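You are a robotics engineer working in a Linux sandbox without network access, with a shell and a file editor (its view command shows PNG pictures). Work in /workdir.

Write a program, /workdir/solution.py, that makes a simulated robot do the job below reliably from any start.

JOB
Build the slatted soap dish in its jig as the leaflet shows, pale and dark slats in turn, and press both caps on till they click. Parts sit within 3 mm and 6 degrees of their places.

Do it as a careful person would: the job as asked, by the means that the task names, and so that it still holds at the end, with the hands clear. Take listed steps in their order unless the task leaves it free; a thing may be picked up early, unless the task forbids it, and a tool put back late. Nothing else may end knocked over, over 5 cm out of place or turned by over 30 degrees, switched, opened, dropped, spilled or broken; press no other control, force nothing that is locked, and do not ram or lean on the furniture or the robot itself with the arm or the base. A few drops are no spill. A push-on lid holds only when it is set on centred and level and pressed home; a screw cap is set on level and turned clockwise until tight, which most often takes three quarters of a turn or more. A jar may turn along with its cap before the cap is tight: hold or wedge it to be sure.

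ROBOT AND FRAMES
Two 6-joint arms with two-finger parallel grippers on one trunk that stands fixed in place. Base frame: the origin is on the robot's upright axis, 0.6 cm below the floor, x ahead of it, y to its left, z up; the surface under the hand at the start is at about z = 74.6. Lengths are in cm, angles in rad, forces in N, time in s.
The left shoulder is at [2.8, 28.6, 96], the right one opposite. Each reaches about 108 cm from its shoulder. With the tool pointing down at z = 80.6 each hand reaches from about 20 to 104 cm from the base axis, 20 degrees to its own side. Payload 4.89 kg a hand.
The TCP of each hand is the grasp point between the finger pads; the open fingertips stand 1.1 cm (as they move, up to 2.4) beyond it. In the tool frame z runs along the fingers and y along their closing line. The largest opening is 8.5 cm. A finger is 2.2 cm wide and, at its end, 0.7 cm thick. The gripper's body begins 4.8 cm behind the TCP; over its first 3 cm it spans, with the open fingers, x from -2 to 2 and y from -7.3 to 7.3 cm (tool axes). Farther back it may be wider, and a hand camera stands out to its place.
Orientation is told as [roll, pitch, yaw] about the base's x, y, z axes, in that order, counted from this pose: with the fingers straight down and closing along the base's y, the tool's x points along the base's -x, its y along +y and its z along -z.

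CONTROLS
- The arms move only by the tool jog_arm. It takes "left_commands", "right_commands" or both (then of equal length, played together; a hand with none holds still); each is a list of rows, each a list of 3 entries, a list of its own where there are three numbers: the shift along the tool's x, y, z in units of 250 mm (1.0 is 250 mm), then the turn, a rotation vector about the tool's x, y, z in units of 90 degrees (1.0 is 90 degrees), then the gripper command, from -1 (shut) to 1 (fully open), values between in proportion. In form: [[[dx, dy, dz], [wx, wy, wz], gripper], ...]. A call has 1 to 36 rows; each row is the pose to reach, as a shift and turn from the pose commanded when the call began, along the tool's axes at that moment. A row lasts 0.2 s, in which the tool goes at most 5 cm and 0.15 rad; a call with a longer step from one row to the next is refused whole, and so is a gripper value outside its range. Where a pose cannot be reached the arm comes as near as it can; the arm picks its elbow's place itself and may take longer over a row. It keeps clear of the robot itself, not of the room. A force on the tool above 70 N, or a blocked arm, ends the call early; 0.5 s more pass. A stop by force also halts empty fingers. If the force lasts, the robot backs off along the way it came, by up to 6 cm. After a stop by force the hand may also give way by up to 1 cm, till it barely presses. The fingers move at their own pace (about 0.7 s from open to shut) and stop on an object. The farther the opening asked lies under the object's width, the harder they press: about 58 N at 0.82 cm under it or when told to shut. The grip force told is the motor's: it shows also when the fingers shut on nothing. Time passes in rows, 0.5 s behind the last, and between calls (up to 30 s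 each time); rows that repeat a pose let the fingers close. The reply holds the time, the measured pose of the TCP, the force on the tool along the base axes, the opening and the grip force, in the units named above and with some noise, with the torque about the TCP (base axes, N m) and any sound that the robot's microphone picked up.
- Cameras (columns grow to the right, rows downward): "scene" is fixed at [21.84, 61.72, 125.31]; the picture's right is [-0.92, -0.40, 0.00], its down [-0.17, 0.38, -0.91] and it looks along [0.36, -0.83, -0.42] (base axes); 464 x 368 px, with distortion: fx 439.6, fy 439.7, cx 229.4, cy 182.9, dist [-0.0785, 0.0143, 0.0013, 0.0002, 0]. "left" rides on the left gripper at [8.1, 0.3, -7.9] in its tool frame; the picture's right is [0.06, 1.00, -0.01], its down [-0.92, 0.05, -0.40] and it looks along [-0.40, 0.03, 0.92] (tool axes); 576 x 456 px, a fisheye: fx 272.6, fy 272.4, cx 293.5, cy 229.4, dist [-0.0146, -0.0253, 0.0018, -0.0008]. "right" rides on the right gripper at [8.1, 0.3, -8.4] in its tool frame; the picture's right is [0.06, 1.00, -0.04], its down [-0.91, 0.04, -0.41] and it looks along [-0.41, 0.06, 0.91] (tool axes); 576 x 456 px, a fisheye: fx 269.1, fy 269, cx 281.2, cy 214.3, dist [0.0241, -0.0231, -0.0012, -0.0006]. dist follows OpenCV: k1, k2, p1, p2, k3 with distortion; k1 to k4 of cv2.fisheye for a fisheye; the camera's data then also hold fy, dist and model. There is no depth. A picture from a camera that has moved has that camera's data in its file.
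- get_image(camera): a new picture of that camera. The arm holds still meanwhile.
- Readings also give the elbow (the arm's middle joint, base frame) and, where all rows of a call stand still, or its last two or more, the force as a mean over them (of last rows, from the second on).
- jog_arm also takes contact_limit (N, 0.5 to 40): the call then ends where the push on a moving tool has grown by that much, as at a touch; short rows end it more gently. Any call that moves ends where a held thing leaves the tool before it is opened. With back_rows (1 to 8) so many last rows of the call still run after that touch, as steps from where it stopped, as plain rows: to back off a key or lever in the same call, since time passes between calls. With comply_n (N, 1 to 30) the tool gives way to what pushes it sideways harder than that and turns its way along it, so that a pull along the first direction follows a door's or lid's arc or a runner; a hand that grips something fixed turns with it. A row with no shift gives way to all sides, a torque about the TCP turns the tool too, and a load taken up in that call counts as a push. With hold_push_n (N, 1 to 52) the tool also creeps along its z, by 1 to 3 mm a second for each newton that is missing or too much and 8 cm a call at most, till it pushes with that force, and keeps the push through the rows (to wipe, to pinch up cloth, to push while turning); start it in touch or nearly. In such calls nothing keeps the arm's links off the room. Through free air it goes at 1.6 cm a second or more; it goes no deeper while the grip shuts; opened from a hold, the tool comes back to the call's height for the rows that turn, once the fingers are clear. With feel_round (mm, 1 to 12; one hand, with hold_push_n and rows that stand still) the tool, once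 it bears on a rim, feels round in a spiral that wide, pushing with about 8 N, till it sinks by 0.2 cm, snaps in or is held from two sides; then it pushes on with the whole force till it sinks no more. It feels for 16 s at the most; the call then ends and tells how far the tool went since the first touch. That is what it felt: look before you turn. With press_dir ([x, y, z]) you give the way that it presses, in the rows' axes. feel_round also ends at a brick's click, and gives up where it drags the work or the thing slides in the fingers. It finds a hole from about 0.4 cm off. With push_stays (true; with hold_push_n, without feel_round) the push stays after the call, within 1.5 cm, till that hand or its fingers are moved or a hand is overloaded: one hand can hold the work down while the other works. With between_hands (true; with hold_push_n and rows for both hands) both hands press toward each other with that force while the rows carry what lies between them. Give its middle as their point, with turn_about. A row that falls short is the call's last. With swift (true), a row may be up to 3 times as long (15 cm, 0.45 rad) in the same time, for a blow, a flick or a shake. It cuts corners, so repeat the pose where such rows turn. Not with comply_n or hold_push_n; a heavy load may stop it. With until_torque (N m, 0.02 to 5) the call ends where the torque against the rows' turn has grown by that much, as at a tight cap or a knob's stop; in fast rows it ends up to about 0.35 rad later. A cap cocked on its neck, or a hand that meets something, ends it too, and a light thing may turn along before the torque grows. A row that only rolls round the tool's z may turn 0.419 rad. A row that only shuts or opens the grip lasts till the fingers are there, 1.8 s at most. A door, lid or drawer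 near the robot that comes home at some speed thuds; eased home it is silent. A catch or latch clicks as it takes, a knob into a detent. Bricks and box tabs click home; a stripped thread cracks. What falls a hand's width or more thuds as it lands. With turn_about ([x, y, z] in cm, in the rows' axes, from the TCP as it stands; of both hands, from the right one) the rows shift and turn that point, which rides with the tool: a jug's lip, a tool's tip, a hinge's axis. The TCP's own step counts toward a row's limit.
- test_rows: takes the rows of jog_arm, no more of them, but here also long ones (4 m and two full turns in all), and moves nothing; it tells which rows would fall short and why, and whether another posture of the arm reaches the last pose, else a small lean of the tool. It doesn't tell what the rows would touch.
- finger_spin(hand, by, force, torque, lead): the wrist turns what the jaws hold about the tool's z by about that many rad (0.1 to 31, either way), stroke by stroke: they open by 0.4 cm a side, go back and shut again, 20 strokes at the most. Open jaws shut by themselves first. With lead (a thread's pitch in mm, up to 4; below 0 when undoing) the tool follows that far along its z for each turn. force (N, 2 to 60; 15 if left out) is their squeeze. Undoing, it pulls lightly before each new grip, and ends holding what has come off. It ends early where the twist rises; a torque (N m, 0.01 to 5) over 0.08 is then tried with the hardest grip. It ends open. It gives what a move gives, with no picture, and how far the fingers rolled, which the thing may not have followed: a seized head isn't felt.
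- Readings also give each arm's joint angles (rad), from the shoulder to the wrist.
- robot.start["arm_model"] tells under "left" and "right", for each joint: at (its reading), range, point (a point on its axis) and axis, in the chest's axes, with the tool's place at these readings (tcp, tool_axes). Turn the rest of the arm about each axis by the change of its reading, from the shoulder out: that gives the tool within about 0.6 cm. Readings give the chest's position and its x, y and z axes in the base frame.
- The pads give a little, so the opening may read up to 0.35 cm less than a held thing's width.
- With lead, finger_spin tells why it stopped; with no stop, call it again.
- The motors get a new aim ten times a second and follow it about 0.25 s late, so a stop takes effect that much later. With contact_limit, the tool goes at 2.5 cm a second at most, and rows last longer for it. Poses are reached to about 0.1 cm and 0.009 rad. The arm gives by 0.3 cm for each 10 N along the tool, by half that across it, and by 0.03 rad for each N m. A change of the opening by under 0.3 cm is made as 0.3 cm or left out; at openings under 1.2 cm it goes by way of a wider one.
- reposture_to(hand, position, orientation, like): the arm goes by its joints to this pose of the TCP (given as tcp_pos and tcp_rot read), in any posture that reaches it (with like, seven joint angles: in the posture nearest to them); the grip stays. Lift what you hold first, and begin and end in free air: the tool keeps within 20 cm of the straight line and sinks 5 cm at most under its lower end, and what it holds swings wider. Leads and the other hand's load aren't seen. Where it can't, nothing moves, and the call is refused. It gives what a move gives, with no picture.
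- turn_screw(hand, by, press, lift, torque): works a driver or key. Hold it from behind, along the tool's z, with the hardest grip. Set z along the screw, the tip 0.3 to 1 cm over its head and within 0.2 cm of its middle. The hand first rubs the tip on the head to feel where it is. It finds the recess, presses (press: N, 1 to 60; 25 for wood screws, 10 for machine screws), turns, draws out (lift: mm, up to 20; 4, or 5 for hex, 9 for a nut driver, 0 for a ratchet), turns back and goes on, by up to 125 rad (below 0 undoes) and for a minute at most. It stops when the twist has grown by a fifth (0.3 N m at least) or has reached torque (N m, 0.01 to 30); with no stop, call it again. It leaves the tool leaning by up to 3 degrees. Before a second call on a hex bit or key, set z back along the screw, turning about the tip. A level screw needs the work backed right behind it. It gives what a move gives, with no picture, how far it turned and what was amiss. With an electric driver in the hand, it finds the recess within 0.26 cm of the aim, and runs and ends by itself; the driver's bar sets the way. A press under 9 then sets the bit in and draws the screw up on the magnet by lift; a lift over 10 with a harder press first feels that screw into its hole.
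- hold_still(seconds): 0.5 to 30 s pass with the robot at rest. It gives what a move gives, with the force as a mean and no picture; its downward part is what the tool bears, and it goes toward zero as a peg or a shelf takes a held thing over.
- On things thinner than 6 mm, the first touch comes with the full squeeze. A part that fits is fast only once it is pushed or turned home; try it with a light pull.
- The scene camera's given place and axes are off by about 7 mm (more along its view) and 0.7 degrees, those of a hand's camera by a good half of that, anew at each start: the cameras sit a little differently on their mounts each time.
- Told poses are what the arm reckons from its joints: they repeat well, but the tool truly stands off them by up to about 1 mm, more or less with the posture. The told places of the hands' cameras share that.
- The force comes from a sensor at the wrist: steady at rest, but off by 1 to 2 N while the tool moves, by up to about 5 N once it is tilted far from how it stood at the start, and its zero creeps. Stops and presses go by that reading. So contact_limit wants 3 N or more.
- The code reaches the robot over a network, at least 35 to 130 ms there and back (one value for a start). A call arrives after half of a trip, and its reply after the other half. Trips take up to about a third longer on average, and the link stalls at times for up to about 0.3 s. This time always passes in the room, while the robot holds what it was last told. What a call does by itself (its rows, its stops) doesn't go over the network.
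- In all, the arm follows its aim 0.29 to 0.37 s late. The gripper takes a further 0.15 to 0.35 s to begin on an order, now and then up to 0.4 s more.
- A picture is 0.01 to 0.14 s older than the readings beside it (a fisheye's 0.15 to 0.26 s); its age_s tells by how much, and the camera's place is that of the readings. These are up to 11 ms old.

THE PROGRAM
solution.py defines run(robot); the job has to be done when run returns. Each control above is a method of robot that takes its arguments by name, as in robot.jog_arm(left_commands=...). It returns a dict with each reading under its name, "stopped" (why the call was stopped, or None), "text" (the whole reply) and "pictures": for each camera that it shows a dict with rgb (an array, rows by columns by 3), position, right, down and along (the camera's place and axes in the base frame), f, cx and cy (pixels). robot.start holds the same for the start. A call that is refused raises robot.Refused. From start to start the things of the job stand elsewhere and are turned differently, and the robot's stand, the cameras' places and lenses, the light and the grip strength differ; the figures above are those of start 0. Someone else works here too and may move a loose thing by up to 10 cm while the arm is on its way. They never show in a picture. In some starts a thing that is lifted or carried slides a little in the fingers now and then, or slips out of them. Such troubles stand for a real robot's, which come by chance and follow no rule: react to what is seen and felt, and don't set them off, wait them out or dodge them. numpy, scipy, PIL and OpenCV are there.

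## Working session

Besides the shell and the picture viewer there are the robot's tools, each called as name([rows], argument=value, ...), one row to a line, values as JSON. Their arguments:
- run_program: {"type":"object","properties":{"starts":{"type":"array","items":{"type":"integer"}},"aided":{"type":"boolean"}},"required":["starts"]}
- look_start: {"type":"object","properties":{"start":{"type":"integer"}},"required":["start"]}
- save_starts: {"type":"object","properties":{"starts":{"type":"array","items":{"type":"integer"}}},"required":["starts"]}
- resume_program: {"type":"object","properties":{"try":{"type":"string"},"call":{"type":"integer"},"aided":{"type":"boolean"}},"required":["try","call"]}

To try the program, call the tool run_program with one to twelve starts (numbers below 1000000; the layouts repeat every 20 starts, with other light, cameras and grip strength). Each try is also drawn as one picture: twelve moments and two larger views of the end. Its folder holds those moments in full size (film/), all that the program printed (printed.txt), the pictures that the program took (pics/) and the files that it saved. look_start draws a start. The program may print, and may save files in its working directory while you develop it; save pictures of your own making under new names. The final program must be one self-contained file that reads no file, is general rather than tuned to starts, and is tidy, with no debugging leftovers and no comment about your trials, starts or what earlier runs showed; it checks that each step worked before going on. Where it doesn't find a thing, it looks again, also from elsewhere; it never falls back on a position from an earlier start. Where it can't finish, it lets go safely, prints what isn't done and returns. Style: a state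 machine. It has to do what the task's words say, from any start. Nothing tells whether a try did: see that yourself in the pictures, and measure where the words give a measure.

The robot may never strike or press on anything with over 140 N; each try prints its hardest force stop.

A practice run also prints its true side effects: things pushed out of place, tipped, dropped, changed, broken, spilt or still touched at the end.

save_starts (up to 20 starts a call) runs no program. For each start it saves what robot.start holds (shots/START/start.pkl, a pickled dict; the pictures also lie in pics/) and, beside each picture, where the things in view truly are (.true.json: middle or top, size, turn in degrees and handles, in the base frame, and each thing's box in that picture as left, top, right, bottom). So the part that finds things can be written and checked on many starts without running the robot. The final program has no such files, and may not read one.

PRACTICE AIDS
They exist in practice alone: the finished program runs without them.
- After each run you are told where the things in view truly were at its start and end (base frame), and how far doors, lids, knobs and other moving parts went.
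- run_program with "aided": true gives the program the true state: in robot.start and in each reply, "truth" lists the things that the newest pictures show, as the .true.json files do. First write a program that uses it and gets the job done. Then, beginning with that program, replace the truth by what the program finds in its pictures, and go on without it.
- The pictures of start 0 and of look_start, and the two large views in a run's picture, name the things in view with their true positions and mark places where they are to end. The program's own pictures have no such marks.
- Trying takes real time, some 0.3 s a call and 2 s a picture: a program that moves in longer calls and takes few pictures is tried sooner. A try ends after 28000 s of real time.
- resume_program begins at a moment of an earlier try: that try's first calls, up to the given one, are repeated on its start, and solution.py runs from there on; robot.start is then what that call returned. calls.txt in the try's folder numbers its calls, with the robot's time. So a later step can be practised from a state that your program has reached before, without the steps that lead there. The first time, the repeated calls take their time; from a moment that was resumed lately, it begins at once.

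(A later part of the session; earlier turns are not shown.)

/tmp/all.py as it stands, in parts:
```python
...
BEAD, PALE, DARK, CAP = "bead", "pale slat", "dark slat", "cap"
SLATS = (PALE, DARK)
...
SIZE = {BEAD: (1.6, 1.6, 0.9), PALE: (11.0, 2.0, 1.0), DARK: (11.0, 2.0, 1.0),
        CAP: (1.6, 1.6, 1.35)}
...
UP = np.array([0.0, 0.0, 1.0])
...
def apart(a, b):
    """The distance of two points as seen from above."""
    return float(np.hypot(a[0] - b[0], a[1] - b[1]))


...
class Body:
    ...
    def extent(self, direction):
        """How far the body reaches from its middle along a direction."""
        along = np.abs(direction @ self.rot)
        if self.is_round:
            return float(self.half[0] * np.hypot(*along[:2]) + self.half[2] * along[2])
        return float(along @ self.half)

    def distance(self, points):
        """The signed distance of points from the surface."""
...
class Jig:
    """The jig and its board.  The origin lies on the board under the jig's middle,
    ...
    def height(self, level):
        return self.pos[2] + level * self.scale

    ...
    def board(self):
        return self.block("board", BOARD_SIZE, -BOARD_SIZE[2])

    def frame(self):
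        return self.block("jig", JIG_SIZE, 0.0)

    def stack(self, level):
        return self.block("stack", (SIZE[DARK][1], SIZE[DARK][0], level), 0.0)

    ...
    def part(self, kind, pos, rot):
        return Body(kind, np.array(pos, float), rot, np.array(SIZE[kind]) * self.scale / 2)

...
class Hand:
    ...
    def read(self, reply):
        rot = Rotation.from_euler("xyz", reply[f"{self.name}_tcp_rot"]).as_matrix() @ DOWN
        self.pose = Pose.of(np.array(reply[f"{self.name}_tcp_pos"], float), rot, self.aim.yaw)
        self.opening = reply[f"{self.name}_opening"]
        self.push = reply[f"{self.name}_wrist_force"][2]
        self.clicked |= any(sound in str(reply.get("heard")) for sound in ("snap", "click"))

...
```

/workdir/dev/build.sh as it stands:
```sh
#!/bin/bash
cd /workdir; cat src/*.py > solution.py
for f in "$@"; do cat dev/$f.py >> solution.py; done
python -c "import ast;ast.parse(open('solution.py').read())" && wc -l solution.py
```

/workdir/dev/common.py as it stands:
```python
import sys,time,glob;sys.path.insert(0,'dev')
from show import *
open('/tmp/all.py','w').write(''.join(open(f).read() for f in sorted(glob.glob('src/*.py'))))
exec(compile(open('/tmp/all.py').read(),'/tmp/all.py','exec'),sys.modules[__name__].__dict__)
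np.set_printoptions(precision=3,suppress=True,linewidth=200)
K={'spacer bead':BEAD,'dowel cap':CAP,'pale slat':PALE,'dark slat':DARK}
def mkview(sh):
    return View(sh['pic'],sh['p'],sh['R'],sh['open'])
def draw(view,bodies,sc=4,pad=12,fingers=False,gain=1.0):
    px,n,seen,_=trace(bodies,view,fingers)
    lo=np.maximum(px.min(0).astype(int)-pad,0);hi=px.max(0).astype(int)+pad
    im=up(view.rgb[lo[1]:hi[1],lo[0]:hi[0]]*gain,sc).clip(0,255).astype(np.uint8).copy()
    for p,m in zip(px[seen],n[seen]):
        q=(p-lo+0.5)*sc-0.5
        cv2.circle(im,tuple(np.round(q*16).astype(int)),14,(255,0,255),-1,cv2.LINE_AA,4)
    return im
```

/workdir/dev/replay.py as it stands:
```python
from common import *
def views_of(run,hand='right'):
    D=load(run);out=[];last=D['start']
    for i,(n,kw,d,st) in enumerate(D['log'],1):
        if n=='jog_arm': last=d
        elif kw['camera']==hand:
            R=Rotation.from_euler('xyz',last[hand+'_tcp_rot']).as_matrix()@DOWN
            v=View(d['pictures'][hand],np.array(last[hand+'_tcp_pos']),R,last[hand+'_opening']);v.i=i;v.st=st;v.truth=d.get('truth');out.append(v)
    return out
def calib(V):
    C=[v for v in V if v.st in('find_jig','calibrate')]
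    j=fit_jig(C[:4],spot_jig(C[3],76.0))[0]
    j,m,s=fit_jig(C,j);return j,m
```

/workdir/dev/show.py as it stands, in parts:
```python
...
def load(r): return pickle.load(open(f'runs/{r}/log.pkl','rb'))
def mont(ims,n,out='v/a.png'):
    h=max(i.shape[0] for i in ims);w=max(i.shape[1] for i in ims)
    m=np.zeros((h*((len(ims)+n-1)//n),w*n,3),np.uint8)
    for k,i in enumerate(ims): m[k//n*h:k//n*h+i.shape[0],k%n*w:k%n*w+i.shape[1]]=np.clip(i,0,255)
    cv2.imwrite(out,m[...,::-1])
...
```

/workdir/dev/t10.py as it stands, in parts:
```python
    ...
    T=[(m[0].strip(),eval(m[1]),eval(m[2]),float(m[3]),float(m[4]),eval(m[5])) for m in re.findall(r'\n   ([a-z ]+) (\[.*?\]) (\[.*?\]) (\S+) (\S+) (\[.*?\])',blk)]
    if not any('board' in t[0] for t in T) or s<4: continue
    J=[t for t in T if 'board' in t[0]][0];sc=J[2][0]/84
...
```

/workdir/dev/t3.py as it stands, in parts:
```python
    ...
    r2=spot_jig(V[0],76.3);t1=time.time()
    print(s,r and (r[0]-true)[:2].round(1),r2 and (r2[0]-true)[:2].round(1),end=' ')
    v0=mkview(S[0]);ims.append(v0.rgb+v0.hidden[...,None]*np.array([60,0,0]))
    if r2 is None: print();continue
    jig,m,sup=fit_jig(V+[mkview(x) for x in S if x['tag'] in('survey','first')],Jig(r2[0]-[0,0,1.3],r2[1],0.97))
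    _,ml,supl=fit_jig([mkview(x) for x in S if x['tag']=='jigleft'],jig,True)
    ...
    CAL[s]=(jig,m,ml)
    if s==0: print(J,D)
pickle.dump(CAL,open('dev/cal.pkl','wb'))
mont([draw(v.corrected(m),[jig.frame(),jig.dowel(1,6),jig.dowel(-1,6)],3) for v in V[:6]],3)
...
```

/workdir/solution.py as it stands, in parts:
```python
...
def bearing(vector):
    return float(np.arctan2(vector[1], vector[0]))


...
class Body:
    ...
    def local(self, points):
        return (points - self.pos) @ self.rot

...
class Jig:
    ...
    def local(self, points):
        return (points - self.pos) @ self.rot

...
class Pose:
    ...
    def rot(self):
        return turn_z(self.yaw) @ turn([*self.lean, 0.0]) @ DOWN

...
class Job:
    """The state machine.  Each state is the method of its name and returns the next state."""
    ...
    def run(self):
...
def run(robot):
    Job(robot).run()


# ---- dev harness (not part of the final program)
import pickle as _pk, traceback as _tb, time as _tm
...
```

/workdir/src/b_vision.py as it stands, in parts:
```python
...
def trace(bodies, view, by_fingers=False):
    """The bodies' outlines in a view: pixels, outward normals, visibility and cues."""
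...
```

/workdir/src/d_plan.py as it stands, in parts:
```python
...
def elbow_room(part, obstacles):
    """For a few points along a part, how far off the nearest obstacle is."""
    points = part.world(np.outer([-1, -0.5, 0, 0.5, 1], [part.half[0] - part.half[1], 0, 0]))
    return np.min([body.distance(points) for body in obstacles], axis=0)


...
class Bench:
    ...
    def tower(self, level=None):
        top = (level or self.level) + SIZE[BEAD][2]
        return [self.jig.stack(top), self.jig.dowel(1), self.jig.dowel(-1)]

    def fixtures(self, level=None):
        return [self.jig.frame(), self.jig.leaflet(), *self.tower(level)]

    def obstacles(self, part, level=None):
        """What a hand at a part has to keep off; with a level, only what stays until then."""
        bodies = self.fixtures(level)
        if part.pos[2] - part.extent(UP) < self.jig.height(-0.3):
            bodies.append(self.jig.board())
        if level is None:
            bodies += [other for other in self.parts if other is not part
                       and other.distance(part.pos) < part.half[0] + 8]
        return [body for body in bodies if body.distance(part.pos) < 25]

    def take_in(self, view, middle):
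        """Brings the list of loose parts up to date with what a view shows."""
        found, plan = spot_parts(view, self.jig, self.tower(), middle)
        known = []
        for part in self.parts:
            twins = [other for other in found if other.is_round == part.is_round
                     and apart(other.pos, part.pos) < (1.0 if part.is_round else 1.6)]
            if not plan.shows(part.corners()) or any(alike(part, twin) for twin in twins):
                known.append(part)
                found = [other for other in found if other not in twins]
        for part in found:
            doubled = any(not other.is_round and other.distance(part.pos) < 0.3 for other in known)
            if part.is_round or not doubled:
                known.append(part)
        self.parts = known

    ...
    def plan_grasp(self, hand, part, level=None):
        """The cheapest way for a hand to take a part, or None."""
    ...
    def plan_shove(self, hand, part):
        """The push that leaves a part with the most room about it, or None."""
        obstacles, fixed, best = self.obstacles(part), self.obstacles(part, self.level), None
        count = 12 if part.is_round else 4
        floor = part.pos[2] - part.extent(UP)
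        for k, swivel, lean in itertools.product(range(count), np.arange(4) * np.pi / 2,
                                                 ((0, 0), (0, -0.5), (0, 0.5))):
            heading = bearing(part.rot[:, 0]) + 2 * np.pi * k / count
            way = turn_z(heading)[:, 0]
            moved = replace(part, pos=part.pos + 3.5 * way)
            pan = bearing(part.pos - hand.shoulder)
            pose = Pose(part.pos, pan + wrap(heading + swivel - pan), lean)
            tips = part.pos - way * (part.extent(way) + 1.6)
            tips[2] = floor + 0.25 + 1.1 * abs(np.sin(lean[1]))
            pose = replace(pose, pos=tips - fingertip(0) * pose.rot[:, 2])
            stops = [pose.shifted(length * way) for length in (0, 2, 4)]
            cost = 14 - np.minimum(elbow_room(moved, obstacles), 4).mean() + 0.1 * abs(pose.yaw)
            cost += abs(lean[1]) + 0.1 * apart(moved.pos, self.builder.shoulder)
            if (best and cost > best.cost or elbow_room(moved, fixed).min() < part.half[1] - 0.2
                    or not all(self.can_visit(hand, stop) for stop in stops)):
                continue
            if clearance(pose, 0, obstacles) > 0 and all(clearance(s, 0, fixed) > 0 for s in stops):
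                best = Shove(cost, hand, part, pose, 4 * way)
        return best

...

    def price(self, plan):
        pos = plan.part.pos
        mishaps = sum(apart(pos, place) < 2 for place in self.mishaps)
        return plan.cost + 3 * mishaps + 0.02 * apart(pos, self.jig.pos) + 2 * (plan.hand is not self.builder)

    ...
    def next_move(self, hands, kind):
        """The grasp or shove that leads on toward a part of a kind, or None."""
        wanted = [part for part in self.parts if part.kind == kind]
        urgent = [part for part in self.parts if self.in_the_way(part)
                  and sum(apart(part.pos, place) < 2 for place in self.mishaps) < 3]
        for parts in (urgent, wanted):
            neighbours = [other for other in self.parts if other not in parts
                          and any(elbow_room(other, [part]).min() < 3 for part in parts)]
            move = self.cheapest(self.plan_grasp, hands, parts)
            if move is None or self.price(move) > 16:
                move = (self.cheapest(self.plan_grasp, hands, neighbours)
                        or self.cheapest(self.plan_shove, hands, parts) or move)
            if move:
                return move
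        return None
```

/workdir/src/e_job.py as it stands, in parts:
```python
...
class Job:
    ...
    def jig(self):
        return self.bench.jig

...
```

```bash
cd /workdir; python - <<'E'
s=open('src/d_plan.py').read()
old=s[s.index("    def obstacles(self, part, level=None):"):s.index("    def take_in(")]
s=s.replace(old,'''    def obstacles(self, part, level=None):
        """What a hand at a part has to keep off."""
        bodies = [body for body in self.fixtures(level) if body.distance(part.pos) < 25]
        if part.pos[2] - part.extent(UP) < self.jig.height(-0.3):
            bodies.append(self.jig.board())
        return bodies + [other for other in self.parts
                         if other is not part and other.distance(part.pos) < part.half[0] + 8]

''')
s=s.replace('''        obstacles, fixed, best = self.obstacles(part), self.obstacles(part, self.level), None
''','''        obstacles, best = self.obstacles(part), None
        fixed = [self.jig.frame()] + [body for body in obstacles if body.kind not in SIZE]
''')
old=s[s.index("    def price(self, plan):"):s.index("        for parts in (urgent, wanted):")]
s=s.replace(old,'''    def failures(self, part):
        return sum(apart(part.pos, place) < 2 for place in self.mishaps)

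    def price(self, plan):
        """Parts by the jig go first, while the stack is low; those for the other hand go last."""
        away = self.jig.stack(self.level).distance(plan.part.pos)
        return (plan.cost + 3 * self.failures(plan.part) + 0.3 * min(away, 7) + 0.02 * away
                + 2 * (plan.hand is not self.builder))

    def in_the_way(self, part, kind):
        """Whether a part lies on the jig, or would be hard to take after the coming step."""
        room = elbow_room(part, [self.jig.frame()]).min()
        if room < 1.5 and part.pos[2] > self.jig.height(1.1):
            return True
        if room > 8 or kind not in SLATS:
            return False
        now = self.plan_grasp(self.builder, part)
        later = self.plan_grasp(self.builder, part, self.level + SIZE[BEAD][2] + SIZE[kind][2])
        return not now or not later or later.cost > now.cost + 1.5

    def next_move(self, hands, kind):
        """The grasp or shove that leads on toward a part of a kind, or None."""
        wanted = [part for part in self.parts if part.kind == kind]
        urgent = [part for part in self.parts if self.failures(part) < 3 and self.in_the_way(part, kind)]
        urgent = [part for part in urgent if part.kind != kind] or urgent
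''')
s=s.replace("        top = (level or self.level) + SIZE[BEAD][2]\n","        top = (level or self.level) + SIZE[BEAD][2]\n")
open('src/d_plan.py','w').write(s)
s=open('dev/t3.py').read()
s=s.replace("r[0]-true","r.pos-true").replace("r2[0]-true","r2.pos-true").replace("Jig(r2[0]-[0,0,1.3],r2[1],0.97)","r2").replace("    if s==0: print(J,D)\n","")
open('dev/t3.py','w').write(s)
E
sed -i 's/ or s<4: continue/: continue/' dev/t10.py; python dev/t3.py | cut -c1-170; python dev/t10.py | sed 's/ 0\.[0-9]\b//g; s/\[r:[a-z]* c3.6 l\[ 0.  -0.3\] [0-9]*\]/F/g'; dev/build.sh tail
```

```text
0 [-0.6  0.2] [-0.3  0.3] [-0.04   0.05   0.001] yaw 0.40 sc 0.9975 [-0.006  0.015 -0.013  0.013] [-0.161  0.013 -0.114 -0.012 -0.    -0.005] 0.83 0.80 1.1s 0.9s
1 [-1.6 -0.2] [-0.5 -0.1] [ 0.006  0.05  -0.001] yaw 0.30 sc 0.9985 [ 0.002  0.002 -0.006  0.004] [-0.224 -0.227  0.279 -0.009  0.006  0.002] 0.85 0.92 1.1s 0.9s
2 [-1.7  0.4] [-0.6  0. ] [-0.029  0.029 -0.056] yaw -0.41 sc 0.9986 [-0.002  0.01  -0.01   0.011] [-0.083  0.355 -0.868  0.002  0.006 -0.005] 0.83 1.00 1.1s 0.9s
3 [-1.2 -0.1] [-0.7  0.2] [ 0.025 -0.049 -0.064] yaw 0.22 sc 1.0051 [-0.013  0.004 -0.012  0.04 ] [-0.186  0.116  0.51  -0.002 -0.002 -0.002] 0.81 0.84 1.1s 0.9s
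4 [-0.9  0.6] [-0.3  0.4] [ 0.029  0.009 -0.063] yaw -0.22 sc 0.9988 [-0.016  0.009 -0.015  0.009] [-0.573 -0.372  0.295 -0.005  0.007 -0.001] 0.86 0.92 1.1s 0.8s
5 [-1.3  0.8] [-0.3  0.5] [-0.029  0.079 -0.064] yaw -0.04 sc 1.0006 [-0.011 -0.003 -0.025  0.014] [-0.341  0.124 -0.553  0.     0.003 -0.008] 0.84 1.00 1.1s 0.8s
6 [-1.7  0.2] [-0.8  0.1] [-0.008  0.031 -0.009] yaw -0.25 sc 1.0018 [-0.009 -0.002 -0.006  0.007] [ 0.118  0.341  0.208 -0.007 -0.005 -0.   ] 0.82 0.99 1.1s 0.8s
7 [-0.3  0.1] [-0.2 -0.2] [ 0.016 -0.061  0.018] yaw 0.31 sc 0.9998 [-0.018  0.015 -0.017  0.016] [ 0.275  0.301 -0.667  0.007 -0.005 -0.011] 0.84 0.93 1.1s 0.8s
8 [-0.3 -0.2] [-0.1 -0.2] [-0.041  0.074 -0.136] yaw -0.04 sc 1.0020 [-0.007 -0.003  0.004  0.016] [ 0.312  0.118  0.036 -0.004 -0.002 -0.006] 0.85 0.94 1.1s 0.8s
9 [-1.6 -0.2] [-1.1 -0. ] [ 0.054  0.011 -0.066] yaw 0.11 sc 1.0029 [-0.011 -0.012 -0.022  0.028] [-0.146  0.672  0.25   0.002  0.003 -0.001] 0.80 0.83 1.1s 0.9s
0 14 63 True 2.4 2.8 5.1s
1 14 78 True 3.1 F F F [r:dark c6.0 l[0. ] 14] 8.0s
2 14 77 True F F 3.8s
3 14 76 True F F [l:bead c3.0 l[0. 0.] 16] F 3.0s
6 14 79 True F F NONE:bead 10.4s
8 14 71 True F F 4.3s
9 14 75 True F [r:bead c4.1 l[ 0.  -0.5] 12] F 2.4s
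10 14 73 True [r:pale c6.9 l[0.2 0. ] 5] F 5.2s
11 14 71 True F F 1.7s
12 14 82 True [r:pale c3.8 l[-0.1  0. ] 8] F F [r:dark c3.8 l[-0.1  0. ] 7] F 4.0s
13 14 62 True 2.3 [r:cap c3.9 l[0. 0.] 7] 3.9s
14 14 63 True 1.5s
15 13 75 True 1.5 NONE:cap 4.6s
17 14 73 True [r:pale c5.0 l[0. 0.] 6] F 2.7s
18 14 80 True 2.4 [r:bead c4.1 l[ 0.  -0.5] 12] [r:dark c3.8 l[0.1 0. ] 4] F 4.1s
19 14 76 True F F 2.5s
1645 solution.py
```

run_program(starts=[20,21,22,33,24,36], aided=true)

```text
start 20: the program ran to its end; ended at 573 s after 352 calls; force stops 0; side effects: none; picture: runs/011_start20/film.png
truly, at the start (base frame, cm): spacer bead middle [47.6, 0.4, 75.1], turned -53.0 degrees; spacer bead middle [60.5, 17.1, 75.9], turned -104.0 degrees; pale slat middle [59.6, -34.4, 76.0], turned -34.0 degrees; spacer bead middle [61.6, -18.0, 75.9], turned -75.0 degrees; spacer bead middle [77.6, -7.3, 75.9], turned -110.0 degrees; dark slat middle [46.1, -45.7, 75.9], turned 136.0 degrees; spacer bead middle [59.0, -8.8, 75.9], turned 85.0 degrees; spacer bead middle [78.1, -10.5, 75.9], turned -15.0 degrees; pale slat middle [70.9, -32.7, 76.0], turned 58.0 degrees; spacer bead middle [74.1, 4.1, 75.9], turned -46.0 degrees; spacer bead middle [54.3, 4.9, 75.9], turned -153.0 degrees; dark slat middle [75.3, -49.3, 76.0], turned 90.0 degrees; dowel cap middle [66.8, 17.4, 76.2], turned -88.0 degrees; dowel cap middle [79.3, -18.7, 76.2], turned -25.0 degrees; dowelled slat middle [65.2, -20.9, 80.7], turned -94.0 degrees; soap dish work board middle [65.2, -20.9, 75.7], turned -94.0 degrees
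truly, at the end (base frame, cm): spacer bead middle [64.9, -24.8, 81.2], turned -132.0 degrees; spacer bead middle [60.5, 17.1, 75.9], turned -104.0 degrees; pale slat middle [65.1, -20.8, 78.4], turned -94.0 degrees; spacer bead middle [61.6, -18.0, 75.9], turned -75.0 degrees; spacer bead middle [65.4, -17.0, 79.3], turned -117.0 degrees; dark slat middle [46.1, -45.7, 75.9], turned 136.0 degrees; spacer bead middle [65.4, -16.9, 77.5], turned 77.0 degrees; spacer bead middle [64.9, -24.7, 77.5], turned -153.0 degrees; pale slat middle [70.9, -32.7, 76.0], turned 58.0 degrees; spacer bead middle [64.9, -24.8, 79.3], turned -50.0 degrees; spacer bead middle [65.5, -17.0, 81.2], turned -161.0 degrees; dark slat middle [65.2, -20.9, 80.3], turned 86.0 degrees; dowel cap middle [66.8, 17.4, 76.2], turned -88.0 degrees; dowel cap middle [79.3, -18.7, 76.2], turned -25.0 degrees
jig at [ 65.27 -20.9   75.37], scale 0.978
step 1: bead in place
step 2, AIM: stopped in row 12 (right hand): the held thing left the tool; the commanded pose is now the measured one
step 2: bead in place
step 3: pale slat in place
step 4, GRASP: the bead is no longer where it was
step 4: bead in place
step 5: bead in place
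step 6: dark slat in place
step 7: bead in place
step 8: bead in place
Not done: no pale slat was found that could be taken; still to go on: pale slat, bead, bead, dark slat, cap, cap

start 21: the program ran to its end; ended at 993 s after 592 calls; force stops 0; side effects: none; picture: runs/011_start21/film.png
truly, at the start (base frame, cm): spacer bead middle [79.6, 19.2, 74.4], turned 8.0 degrees; spacer bead middle [67.3, 9.1, 74.4], turned 90.0 degrees; pale slat middle [67.5, -19.7, 74.4], turned 118.0 degrees; spacer bead middle [94.6, -5.0, 74.4], turned -76.0 degrees; spacer bead middle [82.5, 17.2, 74.4], turned 13.0 degrees; dark slat middle [68.0, -47.4, 74.4], turned 89.0 degrees; spacer bead middle [84.6, -14.5, 74.4], turned -109.0 degrees; spacer bead middle [81.5, 3.9, 74.4], turned -146.0 degrees; pale slat middle [90.2, -44.3, 74.4], turned -158.0 degrees; spacer bead middle [71.0, -0.7, 74.4], turned -86.0 degrees; spacer bead middle [73.8, -8.8, 74.4], turned -23.0 degrees; dark slat middle [85.4, -10.3, 74.4], turned -54.0 degrees; dowel cap middle [89.6, -21.4, 74.6], turned -155.0 degrees; dowel cap middle [83.4, 1.8, 74.6], turned 31.0 degrees; dowelled slat middle [80.2, -16.7, 78.9], turned -90.0 degrees; soap dish work board middle [80.2, -16.7, 74.2], turned -90.0 degrees
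truly, at the end (base frame, cm): spacer bead middle [80.4, -20.3, 81.1], turned 9.0 degrees; spacer bead middle [80.4, -20.3, 77.6], turned 91.0 degrees; pale slat middle [80.4, -16.7, 76.7], turned 90.0 degrees; spacer bead middle [80.3, -12.9, 81.1], turned -22.0 degrees; dark slat middle [80.4, -16.7, 78.5], turned 91.0 degrees; spacer bead middle [80.3, -12.9, 79.4], turned -19.0 degrees; spacer bead middle [80.3, -12.9, 77.6], turned -175.0 degrees; pale slat middle [80.4, -16.7, 80.2], turned -90.0 degrees; spacer bead middle [80.4, -20.3, 75.9], turned -84.0 degrees; spacer bead middle [80.4, -12.9, 75.9], turned -22.0 degrees; dark slat middle [80.3, -16.6, 82.0], turned -90.0 degrees; dowel cap middle [80.3, -12.9, 83.3], turned -155.0 degrees; dowel cap middle [80.3, -20.3, 83.3], turned 30.0 degrees
jig at [ 80.22 -16.69  73.91], scale 0.929
step 1: bead in place
step 2: bead in place
step 3: pale slat in place
step 4: bead in place
step 5: bead in place
step 6: dark slat in place
step 7: bead in place
step 8: bead in place
step 9, AIM: stopped in row 13 (right hand): the held thing left the tool; the commanded pose is now the measured one
step 9: pale slat in place
step 10, SET_DOWN: stopped in row 11 (right hand): the held thing left the tool; the commanded pose is now the measured one
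step 10: bead in place
step 11: bead in place
step 12, GRASP: the right hand does not get to its pose
step 12, GRASP: the right hand does not get to its pose
step 12, GRASP: the right hand does not get to its pose
step 12: dark slat in place
step 13: cap in place
step 14: cap in place
The soap dish is built.

start 22: the program ran to its end; ended at 735 s after 428 calls; force stops 0; side effects: none; picture: runs/011_start22/film.png
truly, at the start (base frame, cm): spacer bead middle [89.1, 4.3, 74.6], turned 13.0 degrees; spacer bead middle [92.3, -28.1, 74.6], turned 132.0 degrees; pale slat middle [66.5, -47.2, 74.7], turned -101.0 degrees; spacer bead middle [74.2, -2.9, 74.6], turned 48.0 degrees; spacer bead middle [70.8, -32.0, 74.6], turned -126.0 degrees; dark slat middle [88.2, -44.7, 74.7], turned -3.0 degrees; spacer bead middle [76.5, -13.1, 74.6], turned -8.0 degrees; spacer bead middle [63.6, -23.8, 73.7], turned 107.0 degrees; pale slat middle [75.7, -59.7, 74.7], turned -110.0 degrees; spacer bead middle [91.2, -37.7, 74.6], turned 172.0 degrees; spacer bead middle [74.4, 5.0, 74.6], turned 141.0 degrees; dark slat middle [89.4, -52.2, 74.7], turned -46.0 degrees; dowel cap middle [88.2, -25.4, 74.8], turned 76.0 degrees; dowel cap middle [98.1, -34.4, 74.8], turned -131.0 degrees; dowelled slat middle [82.2, -29.1, 79.5], turned -94.0 degrees; soap dish work board middle [82.2, -29.1, 74.4], turned -94.0 degrees
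truly, at the end (base frame, cm): spacer bead middle [81.9, -33.0, 81.8], turned 18.0 degrees; spacer bead middle [82.6, -25.0, 76.2], turned 123.0 degrees; pale slat middle [82.2, -29.0, 77.1], turned -95.0 degrees; spacer bead middle [82.6, -25.1, 79.9], turned 44.0 degrees; spacer bead middle [82.5, -25.1, 78.1], turned -130.0 degrees; dark slat middle [82.2, -29.1, 79.0], turned 85.0 degrees; spacer bead middle [81.9, -33.0, 78.1], turned -13.0 degrees; spacer bead middle [82.0, -33.0, 79.9], turned -160.0 degrees; pale slat middle [82.2, -29.1, 80.9], turned -95.0 degrees; spacer bead middle [82.0, -33.0, 76.2], turned 156.0 degrees; spacer bead middle [82.5, -25.1, 81.8], turned 138.0 degrees; dark slat middle [82.3, -29.0, 82.8], turned -94.0 degrees; dowel cap middle [82.6, -25.1, 84.1], turned -49.0 degrees; dowel cap middle [81.9, -33.0, 84.1], turned -135.0 degrees
jig at [ 82.14 -29.03  74.18], scale 0.994
step 1: bead in place
step 2: bead in place
step 3: pale slat in place
step 4: bead in place
step 5: bead in place
step 6: dark slat in place
step 7: bead in place
step 8: bead in place
step 9: pale slat in place
step 10: bead in place
step 11: bead in place
step 12: dark slat in place
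step 13: cap in place
step 14: cap in place
The soap dish is built.

start 33: the program ran to its end; ended at 846 s after 532 calls; force stops 0; side effects: none; picture: runs/011_start33/film.png
truly, at the start (base frame, cm): spacer bead middle [54.1, -37.4, 76.1], turned 151.0 degrees; spacer bead middle [73.6, -18.5, 76.1], turned -32.0 degrees; pale slat middle [64.6, -53.6, 76.1], turned 1.0 degrees; spacer bead middle [57.9, -38.3, 76.1], turned 61.0 degrees; spacer bead middle [55.6, -4.0, 76.1], turned 98.0 degrees; dark slat middle [48.9, -55.3, 76.1], turned -88.0 degrees; spacer bead middle [54.2, 12.8, 76.1], turned 70.0 degrees; spacer bead middle [59.0, -20.2, 76.1], turned -103.0 degrees; pale slat middle [50.1, -37.2, 76.1], turned -101.0 degrees; spacer bead middle [50.5, -9.7, 76.1], turned 42.0 degrees; spacer bead middle [65.0, -6.4, 76.1], turned 128.0 degrees; dark slat middle [66.8, -35.0, 76.1], turned 39.0 degrees; dowel cap middle [57.6, 2.1, 76.3], turned -56.0 degrees; dowel cap middle [69.0, -28.2, 76.3], turned 119.0 degrees; dowelled slat middle [65.3, -25.0, 80.8], turned -92.0 degrees; soap dish work board middle [65.3, -25.0, 75.8], turned -92.0 degrees
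truly, at the end (base frame, cm): spacer bead middle [65.5, -21.3, 81.3], turned 112.0 degrees; spacer bead middle [65.5, -21.3, 79.5], turned -25.0 degrees; pale slat middle [65.3, -25.2, 78.5], turned 88.0 degrees; spacer bead middle [65.2, -29.0, 77.6], turned 68.0 degrees; spacer bead middle [65.5, -21.3, 83.1], turned 109.0 degrees; dark slat middle [65.4, -25.2, 80.4], turned -92.0 degrees; spacer bead middle [65.2, -29.0, 83.1], turned 65.0 degrees; spacer bead middle [65.5, -21.3, 77.6], turned -69.0 degrees; pale slat middle [65.3, -25.2, 82.2], turned -92.0 degrees; spacer bead middle [65.2, -29.0, 81.3], turned 40.0 degrees; spacer bead middle [65.2, -29.0, 79.5], turned 126.0 degrees; dark slat middle [65.3, -25.2, 84.0], turned 87.0 degrees; dowel cap middle [65.5, -21.2, 85.4], turned -58.0 degrees; dowel cap middle [68.7, -31.2, 76.3], turned 109.0 degrees; dowelled slat middle [65.3, -25.1, 80.8], turned -92.0 degrees; soap dish work board middle [65.3, -25.0, 75.8], turned -92.0 degrees
jig at [ 65.28 -25.06  75.64], scale 0.977
step 1: bead in place
step 2, AIM: stopped in row 6 (right hand): the held thing left the tool; the commanded pose is now the measured one
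step 2: bead in place
step 3: pale slat in place
step 4: bead in place
step 5: bead in place
step 6: dark slat in place
step 7: bead in place
step 8: bead in place
step 9: pale slat in place
step 10: bead in place
step 11: bead in place
step 12, GRASP: the cap is no longer where it was
step 12, GRASP: the cap is no longer where it was
step 12, GRASP: the cap is no longer where it was
step 12: dark slat in place
step 13: cap in place
step 14, GRASP: the cap is no longer where it was
Not done: no cap was found that could be taken; still to go on: cap

start 24: the program ran to its end; ended at 769 s after 463 calls; force stops 0; side effects: none; picture: runs/011_start24/film.png
truly, at the start (base frame, cm): spacer bead middle [84.5, -22.6, 74.5], turned -57.0 degrees; spacer bead middle [66.7, 10.1, 74.5], turned -32.0 degrees; pale slat middle [83.7, -59.8, 74.5], turned -96.0 degrees; spacer bead middle [61.4, -0.5, 74.5], turned -72.0 degrees; spacer bead middle [76.2, -40.6, 74.5], turned -21.0 degrees; dark slat middle [86.2, -42.5, 74.5], turned 72.0 degrees; spacer bead middle [71.5, -25.4, 74.5], turned 153.0 degrees; spacer bead middle [64.7, -27.3, 74.5], turned -61.0 degrees; pale slat middle [61.4, -45.0, 74.5], turned 115.0 degrees; spacer bead middle [61.1, -32.1, 74.5], turned -90.0 degrees; spacer bead middle [87.6, -12.0, 74.5], turned -34.0 degrees; dark slat middle [84.5, -29.1, 74.5], turned -30.0 degrees; dowel cap middle [64.7, -34.5, 74.7], turned -85.0 degrees; dowel cap middle [65.0, -7.5, 74.7], turned 13.0 degrees; dowelled slat middle [75.1, -28.6, 79.1], turned -92.0 degrees
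truly, at the end (base frame, cm): spacer bead middle [75.5, -24.8, 81.4], turned -26.0 degrees; pale slat middle [75.4, -28.6, 80.5], turned -92.0 degrees; spacer bead middle [75.2, -32.4, 79.6], turned -68.0 degrees; spacer bead middle [75.5, -24.8, 76.0], turned -25.0 degrees; dark slat middle [75.4, -28.6, 78.7], turned 87.0 degrees; spacer bead middle [75.2, -32.4, 81.4], turned -115.0 degrees; spacer bead middle [75.5, -24.8, 77.8], turned -66.0 degrees; pale slat middle [75.4, -28.6, 76.9], turned 87.0 degrees; spacer bead middle [75.2, -32.3, 77.8], turned -92.0 degrees; spacer bead middle [75.5, -24.8, 79.6], turned -26.0 degrees; dark slat middle [75.4, -28.6, 82.3], turned -93.0 degrees; dowel cap middle [75.5, -24.8, 83.5], turned -87.0 degrees; dowel cap middle [75.2, -32.4, 83.5], turned 8.0 degrees
jig at [ 75.13 -28.59  74.  ], scale 0.953
step 1: bead in place
step 2: bead in place
step 3: pale slat in place
step 4: bead in place
step 5: bead in place
step 6: dark slat in place
step 7: bead in place
step 8: bead in place
step 9: pale slat in place
step 10: bead in place
step 11: bead in place
step 12: dark slat in place
step 13: cap in place
step 14, AIM: the dowels are not where they were
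step 14, AIM: the dowels are not where they were
step 14, AIM: the dowels are not where they were
step 14, AIM: the dowels are not where they were
step 14, AIM: the dowels are not where they were
step 14, AIM: the dowels are not where they were
step 14, AIM: the dowels are not where they were
step 14: cap in place
The soap dish is built.

start 36: the program ran to its end; ended at 687 s after 396 calls; force stops 0; side effects: none; picture: runs/011_start36/film.png
truly, at the start (base frame, cm): spacer bead middle [92.6, -13.0, 75.4], turned 85.0 degrees; spacer bead middle [64.6, -28.6, 74.6], turned -106.0 degrees; pale slat middle [91.9, -23.0, 75.4], turned -168.0 degrees; spacer bead middle [82.2, 17.9, 75.4], turned 88.0 degrees; spacer bead middle [95.6, 13.4, 75.4], turned -5.0 degrees; dark slat middle [97.5, -34.1, 75.4], turned 105.0 degrees; spacer bead middle [90.2, 5.1, 75.4], turned -103.0 degrees; spacer bead middle [77.7, 22.9, 75.4], turned 167.0 degrees; pale slat middle [72.6, -9.0, 75.4], turned 106.0 degrees; spacer bead middle [64.4, -3.4, 74.6], turned -48.0 degrees; spacer bead middle [92.9, 20.4, 75.4], turned 137.0 degrees; dark slat middle [66.1, -42.1, 75.1], turned 106.0 degrees; dowel cap middle [77.5, 15.2, 75.6], turned 179.0 degrees; dowel cap middle [86.2, 20.8, 75.6], turned 150.0 degrees; dowelled slat middle [83.3, -14.3, 80.0], turned -89.0 degrees
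truly, at the end (base frame, cm): spacer bead middle [83.3, -10.6, 78.6], turned 85.0 degrees; spacer bead middle [83.4, -18.1, 76.9], turned -157.0 degrees; pale slat middle [83.3, -14.4, 77.8], turned -89.0 degrees; spacer bead middle [83.2, -10.6, 80.4], turned 90.0 degrees; spacer bead middle [95.6, 13.4, 75.4], turned -5.0 degrees; dark slat middle [83.3, -14.4, 79.5], turned 91.0 degrees; spacer bead middle [83.4, -18.0, 78.6], turned -86.0 degrees; spacer bead middle [83.3, -18.0, 80.4], turned 167.0 degrees; pale slat middle [72.6, -9.0, 75.4], turned 106.0 degrees; spacer bead middle [83.3, -10.7, 76.9], turned -118.0 degrees; spacer bead middle [92.9, 20.4, 75.4], turned 137.0 degrees; dark slat middle [66.1, -42.1, 75.1], turned 106.0 degrees; dowel cap middle [77.5, 15.2, 75.6], turned 179.0 degrees; dowel cap middle [86.2, 20.8, 75.6], turned 150.0 degrees
jig at [ 83.2  -14.32  74.93], scale 0.932
step 1: bead in place
step 2: bead in place
step 3: pale slat in place
step 4: bead in place
step 5: bead in place
step 6: dark slat in place
step 7: bead in place
step 8: bead in place
Not done: no pale slat was found that could be taken; still to go on: pale slat, bead, bead, dark slat, cap, cap
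```

```bash
cd /workdir; cat > dev/tr.sh <<'E'
#!/bin/bash
# tr.sh run regex
grep -E "$2" /workdir/runs/$1/trace.txt | sed -E 's/Grasp right //; s/lean\[ ?-?0\. +-?0\. *\] dir=True//; s/ t[0-9]+ / /; s/ [0-9.]+s( |$)/ /; s/ +/ /g; s/; the commanded pose is now the measured one//' | cut -c1-${3:-190}
E
chmod +x dev/tr.sh; dev/tr.sh 011_start20 ' s(1|2|9) |heard'; echo; dev/tr.sh 011_start36 ' s(9) |search'; echo;  dev/tr.sh 011_start33 ' s(12|14) |search'
```

```text
#1 s1 find_jig->CALIBRATE 
#10 s1 calibrate->SEARCH jig[ 65.27 -20.9 ] [-0. 0.01 -0.03 -0.01] [[65.2, -20.9]]
#27 s1 search->CHOOSE {'bead': 8, 'pale slat': 2, 'dark slat': 1, 'cap': 2}
#39 s1 choose->INSPECT bead [-6.91 11.7 0.44] c0.0 yaw1.6 
#39 s1 inspect->GRASP bead [-6.89 11.68 0.41] c0.0 yaw1.6 err[ 0.01 -0.14 0.12] tilt 0/0
#43 s1 grasp->AIM held[0.04 0. 2.06] op1.56
#51 s1 aim->THREAD held[0.12 0.02 2.16] op1.56 err[ 0.1 -0.13 0.11] tilt 0/0 jig[ 65.26 -20.87] [ 0.02 -0.02 0.01 -0.03] [[65.2, -20.9]]
#53 s1 thread->SEAT 13.70/-0 13.29/0 12.87/0 11.60/0
#57 s1 seat->CHECK 5.18/1* 5.19/0 14.90/-1
#60 s2 check->CHOOSE 
#62 s2 choose->INSPECT bead [12.19 11.13 0.44] c0.0 yaw1.6 
#62 s2 inspect->GRASP bead [12.25 11.15 0.36] c0.0 yaw1.6 err[ 0.05 -0.12 0.17] tilt 0/0
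#66 s2 grasp->AIM held[-0.05 0. 2.05] op1.48
 #74 stopped in row 12 (right hand): the held thing left the tool heard=thud 
#74 s2 aim->stopped in row 12 (right hand): the held thing left the tool held[-0.05 0. 2.05] op0.0 err[ -2.25 0.76 -10.67] tilt 0/0 jig[ 65.26 -20.87] [ 0.02 -0.02 0.01 -0.03] [[65.2, -20.8]
#75 s2 recover->SEARCH 
#76 s2 search->CHOOSE {'bead': 7, 'pale slat': 2, 'dark slat': 1, 'cap': 2}
#89 s2 choose->INSPECT bead [3.8 8. 0.44] c0.3 yaw-2.4 
#89 s2 inspect->GRASP bead [3.72 7.97 0.42] c0.3 yaw-2.4 err[0.03 0.11 0.12] tilt 0/0
#93 s2 grasp->AIM held[0.01 0. 2.07] op1.48
#101 s2 aim->THREAD held[0.09 0.01 2.21] op1.48 err[ 0.03 -0.15 0.13] tilt 0/1 jig[ 65.28 -20.89] [ 0.02 -0.03 0.01 0.01] [[65.2, -20.8]]
#104 s2 thread->SEAT 13.78/-0 13.27/1 12.98/0 11.65/0
#108 s2 seat->CHECK 5.19/1* 5.20/0 14.88/-0
#272 s9 check->CHOOSE 
#274 s9 choose->INSPECT pale slat [ 6.4 -11.41 0.49] c0.0 yaw1.0 
#274 s9 inspect->CHOOSE 
#278 s9 choose->SEARCH 
#278 s9 search->CHOOSE {'bead': 2, 'pale slat': 1, 'dark slat': 0, 'cap': 2}
#290 s9 choose->INSPECT pale slat [ 6.44 -11.42 0.49] c0.0 yaw1.0 
#290 s9 inspect->CHOOSE 
#294 s9 choose->SEARCH 
#294 s9 search->CHOOSE {'bead': 2, 'pale slat': 1, 'dark slat': 1, 'cap': 2}
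#311 s9 choose->INSPECT pale slat [ 6.45 -11.38 0.49] c0.0 yaw1.0 
#311 s9 inspect->CHOOSE 
#315 s9 choose->SEARCH 
#315 s9 search->CHOOSE {'bead': 2, 'pale slat': 1, 'dark slat': 0, 'cap': 2}
#327 s9 choose->INSPECT pale slat [ 6.43 -11.4 0.49] c0.0 yaw1.0 
#327 s9 inspect->CHOOSE 
#331 s9 choose->SEARCH 
#331 s9 search->CHOOSE {'bead': 2, 'pale slat': 1, 'dark slat': 1, 'cap': 2}
#348 s9 choose->INSPECT pale slat [ 6.46 -11.39 0.49] c0.0 yaw1.0 
#348 s9 inspect->CHOOSE 
#352 s9 choose->SEARCH 
#352 s9 search->FINISH {'bead': 2, 'pale slat': 0, 'dark slat': 1, 'cap': 2}
#352 s9 finish->END 

#27 s1 search->CHOOSE {'bead': 8, 'pale slat': 2, 'dark slat': 2, 'cap': 2}
#314 s9 check->CHOOSE 
#316 s9 choose->INSPECT pale slat [-10.68 5.45 0.47] c0.0 yaw1.9 
#316 s9 inspect->CHOOSE 
#320 s9 choose->SEARCH 
#320 s9 search->CHOOSE {'bead': 2, 'pale slat': 1, 'dark slat': 1, 'cap': 2}
#332 s9 choose->INSPECT pale slat [-10.64 5.46 0.47] c0.0 yaw1.9 
#332 s9 inspect->CHOOSE 
#336 s9 choose->SEARCH 
#336 s9 search->CHOOSE {'bead': 2, 'pale slat': 1, 'dark slat': 0, 'cap': 2}
#354 s9 choose->INSPECT pale slat [-10.66 5.33 0.47] c0.0 yaw1.9 
#354 s9 inspect->CHOOSE 
#358 s9 choose->SEARCH 
#358 s9 search->CHOOSE {'bead': 2, 'pale slat': 1, 'dark slat': 1, 'cap': 2}
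#370 s9 choose->INSPECT pale slat [-10.66 5.46 0.47] c0.0 yaw1.9 
#370 s9 inspect->CHOOSE 
#374 s9 choose->SEARCH 
#374 s9 search->CHOOSE {'bead': 2, 'pale slat': 1, 'dark slat': 0, 'cap': 2}
#392 s9 choose->INSPECT pale slat [-10.64 5.27 0.47] c0.0 yaw1.9 
#392 s9 inspect->CHOOSE 
#396 s9 choose->SEARCH 
#396 s9 search->FINISH {'bead': 2, 'pale slat': 0, 'dark slat': 0, 'cap': 2}
#396 s9 finish->END 

#27 s1 search->CHOOSE {'bead': 7, 'pale slat': 2, 'dark slat': 2, 'cap': 2}
#76 s2 search->CHOOSE {'bead': 6, 'pale slat': 2, 'dark slat': 2, 'cap': 2}
#316 s12 check->CHOOSE 
#318 s12 choose->INSPECT cap [ 3.81 -3.01 0.66] c4.0 yaw-0.0 
#318 s12 inspect->GRASP cap [ 3.86 -3.09 0.69] c3.8 yaw0.0 err[-0.04 -0.07 -0.04] tilt 0/0
#322 s12 grasp->the cap is no longer where it was 
#325 s12 recover->SEARCH 
#326 s12 search->CHOOSE {'bead': 0, 'pale slat': 0, 'dark slat': 1, 'cap': 2}
#338 s12 choose->INSPECT cap [ 3.86 -3.09 0.69] c3.8 yaw0.0 
#338 s12 inspect->GRASP cap [ 3.86 -3.01 0.67] c4.0 yaw-0.0 err[-0.05 0.02 -0.01] tilt 0/0
#342 s12 grasp->the cap is no longer where it was 
#345 s12 recover->SEARCH 
#346 s12 search->CHOOSE {'bead': 0, 'pale slat': 0, 'dark slat': 1, 'cap': 2}
#358 s12 choose->INSPECT cap [ 3.86 -3.01 0.67] c4.0 yaw-0.0 
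#358 s12 inspect->GRASP cap [ 3.81 -2.94 0.68] c3.9 yaw0.0 err[ 0.01 0.09 -0.03] tilt 0/0
#362 s12 grasp->the cap is no longer where it was 
#365 s12 recover->SEARCH 
#366 s12 search->CHOOSE {'bead': 0, 'pale slat': 0, 'dark slat': 1, 'cap': 2}
#378 s12 choose->INSPECT dark slat [ 1.88 -9.89 0.4 ] c4.8 yaw0.7 lean[ 0. -0.41] dir=False
#378 s12 inspect->GRASP dark slat [ 1.95 -9.89 0.4 ] c4.8 yaw0.7 lean[ 0. -0.4] dir=False err[-0.07 -0.04 0.06] tilt 0/0
#382 s12 grasp->SET_DOWN held[-0.65 0. 2.71] op1.98
#390 s12 set_down->CHOOSE 
#394 s12 choose->INSPECT dark slat [ 4. -14. 0.49] c0.1 yaw0.7 
#394 s12 inspect->GRASP dark slat [ 3.98 -14.07 0.5 ] c0.1 yaw0.7 lean[0. 0.01] dir=True err[-0.02 -0.07 -0.04] tilt 0/0
#398 s12 grasp->AIM held[0.05 0. 2.03] op1.98
#406 s12 aim->THREAD held[0. 0.01 2.09] op1.98 err[-0.07 -0. 0.06] tilt 0/0 jig[ 65.27 -25.06] [ 0.05 -0.09 -0.06 -0.05] [[65.3, -25.1]]
#408 s12 thread->SEAT 13.66/0 13.26/1 12.86/0 11.53/0
#412 s12 seat->CHECK 10.40/1* 10.40/0 14.88/-1
#449 s14 check->CHOOSE 
#451 s14 choose->INSPECT Shove right cap [ 3.93 -3.03 0.69] c19.8 yaw-0.0 lean[0. 0.5] dir=
#451 s14 inspect->GRASP cap [ 3.89 -3.07 0.72] c4.0 yaw0.0 err[-0.04 -0.06 -0.06] tilt 0/0
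#455 s14 grasp->the cap is no longer where it was 
#458 s14 recover->SEARCH 
#459 s14 search->CHOOSE {'bead': 0, 'pale slat': 0, 'dark slat': 0, 'cap': 1}
#471 s14 choose->INSPECT cap [ 3.89 -3.07 0.72] c4.0 yaw0.0 
#471 s14 inspect->SHOVE Shove right cap [ 3.9 -3.04 0.68] c19.8 yaw0.0 lean[0. 0.5] dir= err[-0.05 -0.03 -0.02] tilt 0/0
#475 s14 shove->INSPECT 
#482 s14 inspect->CHOOSE 
#486 s14 choose->SEARCH 
#486 s14 search->CHOOSE {'bead': 0, 'pale slat': 0, 'dark slat': 0, 'cap': 1}
#503 s14 choose->SEARCH 
#503 s14 search->CHOOSE {'bead': 0, 'pale slat': 0, 'dark slat': 0, 'cap': 1}
#515 s14 choose->SEARCH 
#515 s14 search->CHOOSE {'bead': 0, 'pale slat': 0, 'dark slat': 0, 'cap': 1}
#532 s14 choose->SEARCH 
#532 s14 search->FINISH {'bead': 0, 'pale slat': 0, 'dark slat': 0, 'cap': 1}
#532 s14 finish->END 
```

```bash
cd /workdir; cat >> dev/replay.py <<'E'
class Stop(BaseException): pass
def replay(run,upto=10**9):
    """the job of a run, as it stood before call upto+1, rebuilt in today's classes"""
    import types,io,contextlib
    D=load(run);src=open(f'runs/{run}/solution.py').read().split('# ---- dev harness')[0]
    M=types.ModuleType('old');sys.modules['old']=M;exec(src,M.__dict__)
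    class Fake:
        start=D['start'];i=0
        class Refused(Exception): pass
        def nxt(s,**kw):
            if s.i>=min(upto,len(D['log'])): raise Stop
            s.i+=1;return D['log'][s.i-1][2]
        jog_arm=get_image=nxt
    job=M.Job(Fake())
    try:
        with contextlib.redirect_stdout(io.StringIO()): job.run()
    except Stop: pass
    job.robot=job.right.robot=job.left.robot=None
    import common
    class U(pickle.Unpickler):
        def find_class(s,m,n): return getattr(common,n) if m=='old' else super().find_class(m,n)
    return U(io.BytesIO(pickle.dumps(job))).load()
def parts(job):
    for p in job.bench.parts: print('  ',p.kind,p.pos.round(1),job.jig.local(p.pos).round(1),round(np.degrees(bearing(p.rot[:,0]))),round(np.degrees(p.tilt)))
E
cat > dev/t13.py <<'E'
from replay import *
ims=[]
for r in('011_start20','011_start36','011_start33'):
    j=replay(r);print(r);parts(j)
    V=[v for v in views_of(r) if v.st=='search']
    ims+=[up(V[k].rgb[:330],0.8) for k in(-14,-11,-8)]
mont(ims,3)
E
python dev/t13.py
```

```text
011_start20
   bead [ 61.7 -18.   75.8] [-3.8  2.6  0.4] 0 0
   bead [60.6 17.2 75.8] [-7.2 37.7  0.4] 0 0
   cap [66.9 17.5 76. ] [-1.  38.4  0.7] 0 0
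   cap [ 79.3 -18.7  76. ] [13.8  3.1  0.7] 0 0
   dark slat [ 46.7 -46.1  75. ] [-16.8 -26.4  -0.4] -46 0
011_start36
   bead [92.8 20.4 75.4] [10.1 34.6  0.4] 0 0
   cap [86.  20.8 75.6] [ 3.3 35.   0.7] 0 0
   cap [77.4 15.2 75.6] [-5.4 29.5  0.7] 0 0
   bead [95.5 13.4 75.4] [12.6 27.5  0.4] 0 0
011_start33
   cap [ 68.7 -31.2  76.3] [ 3.6 -6.   0.7] 0 0
```

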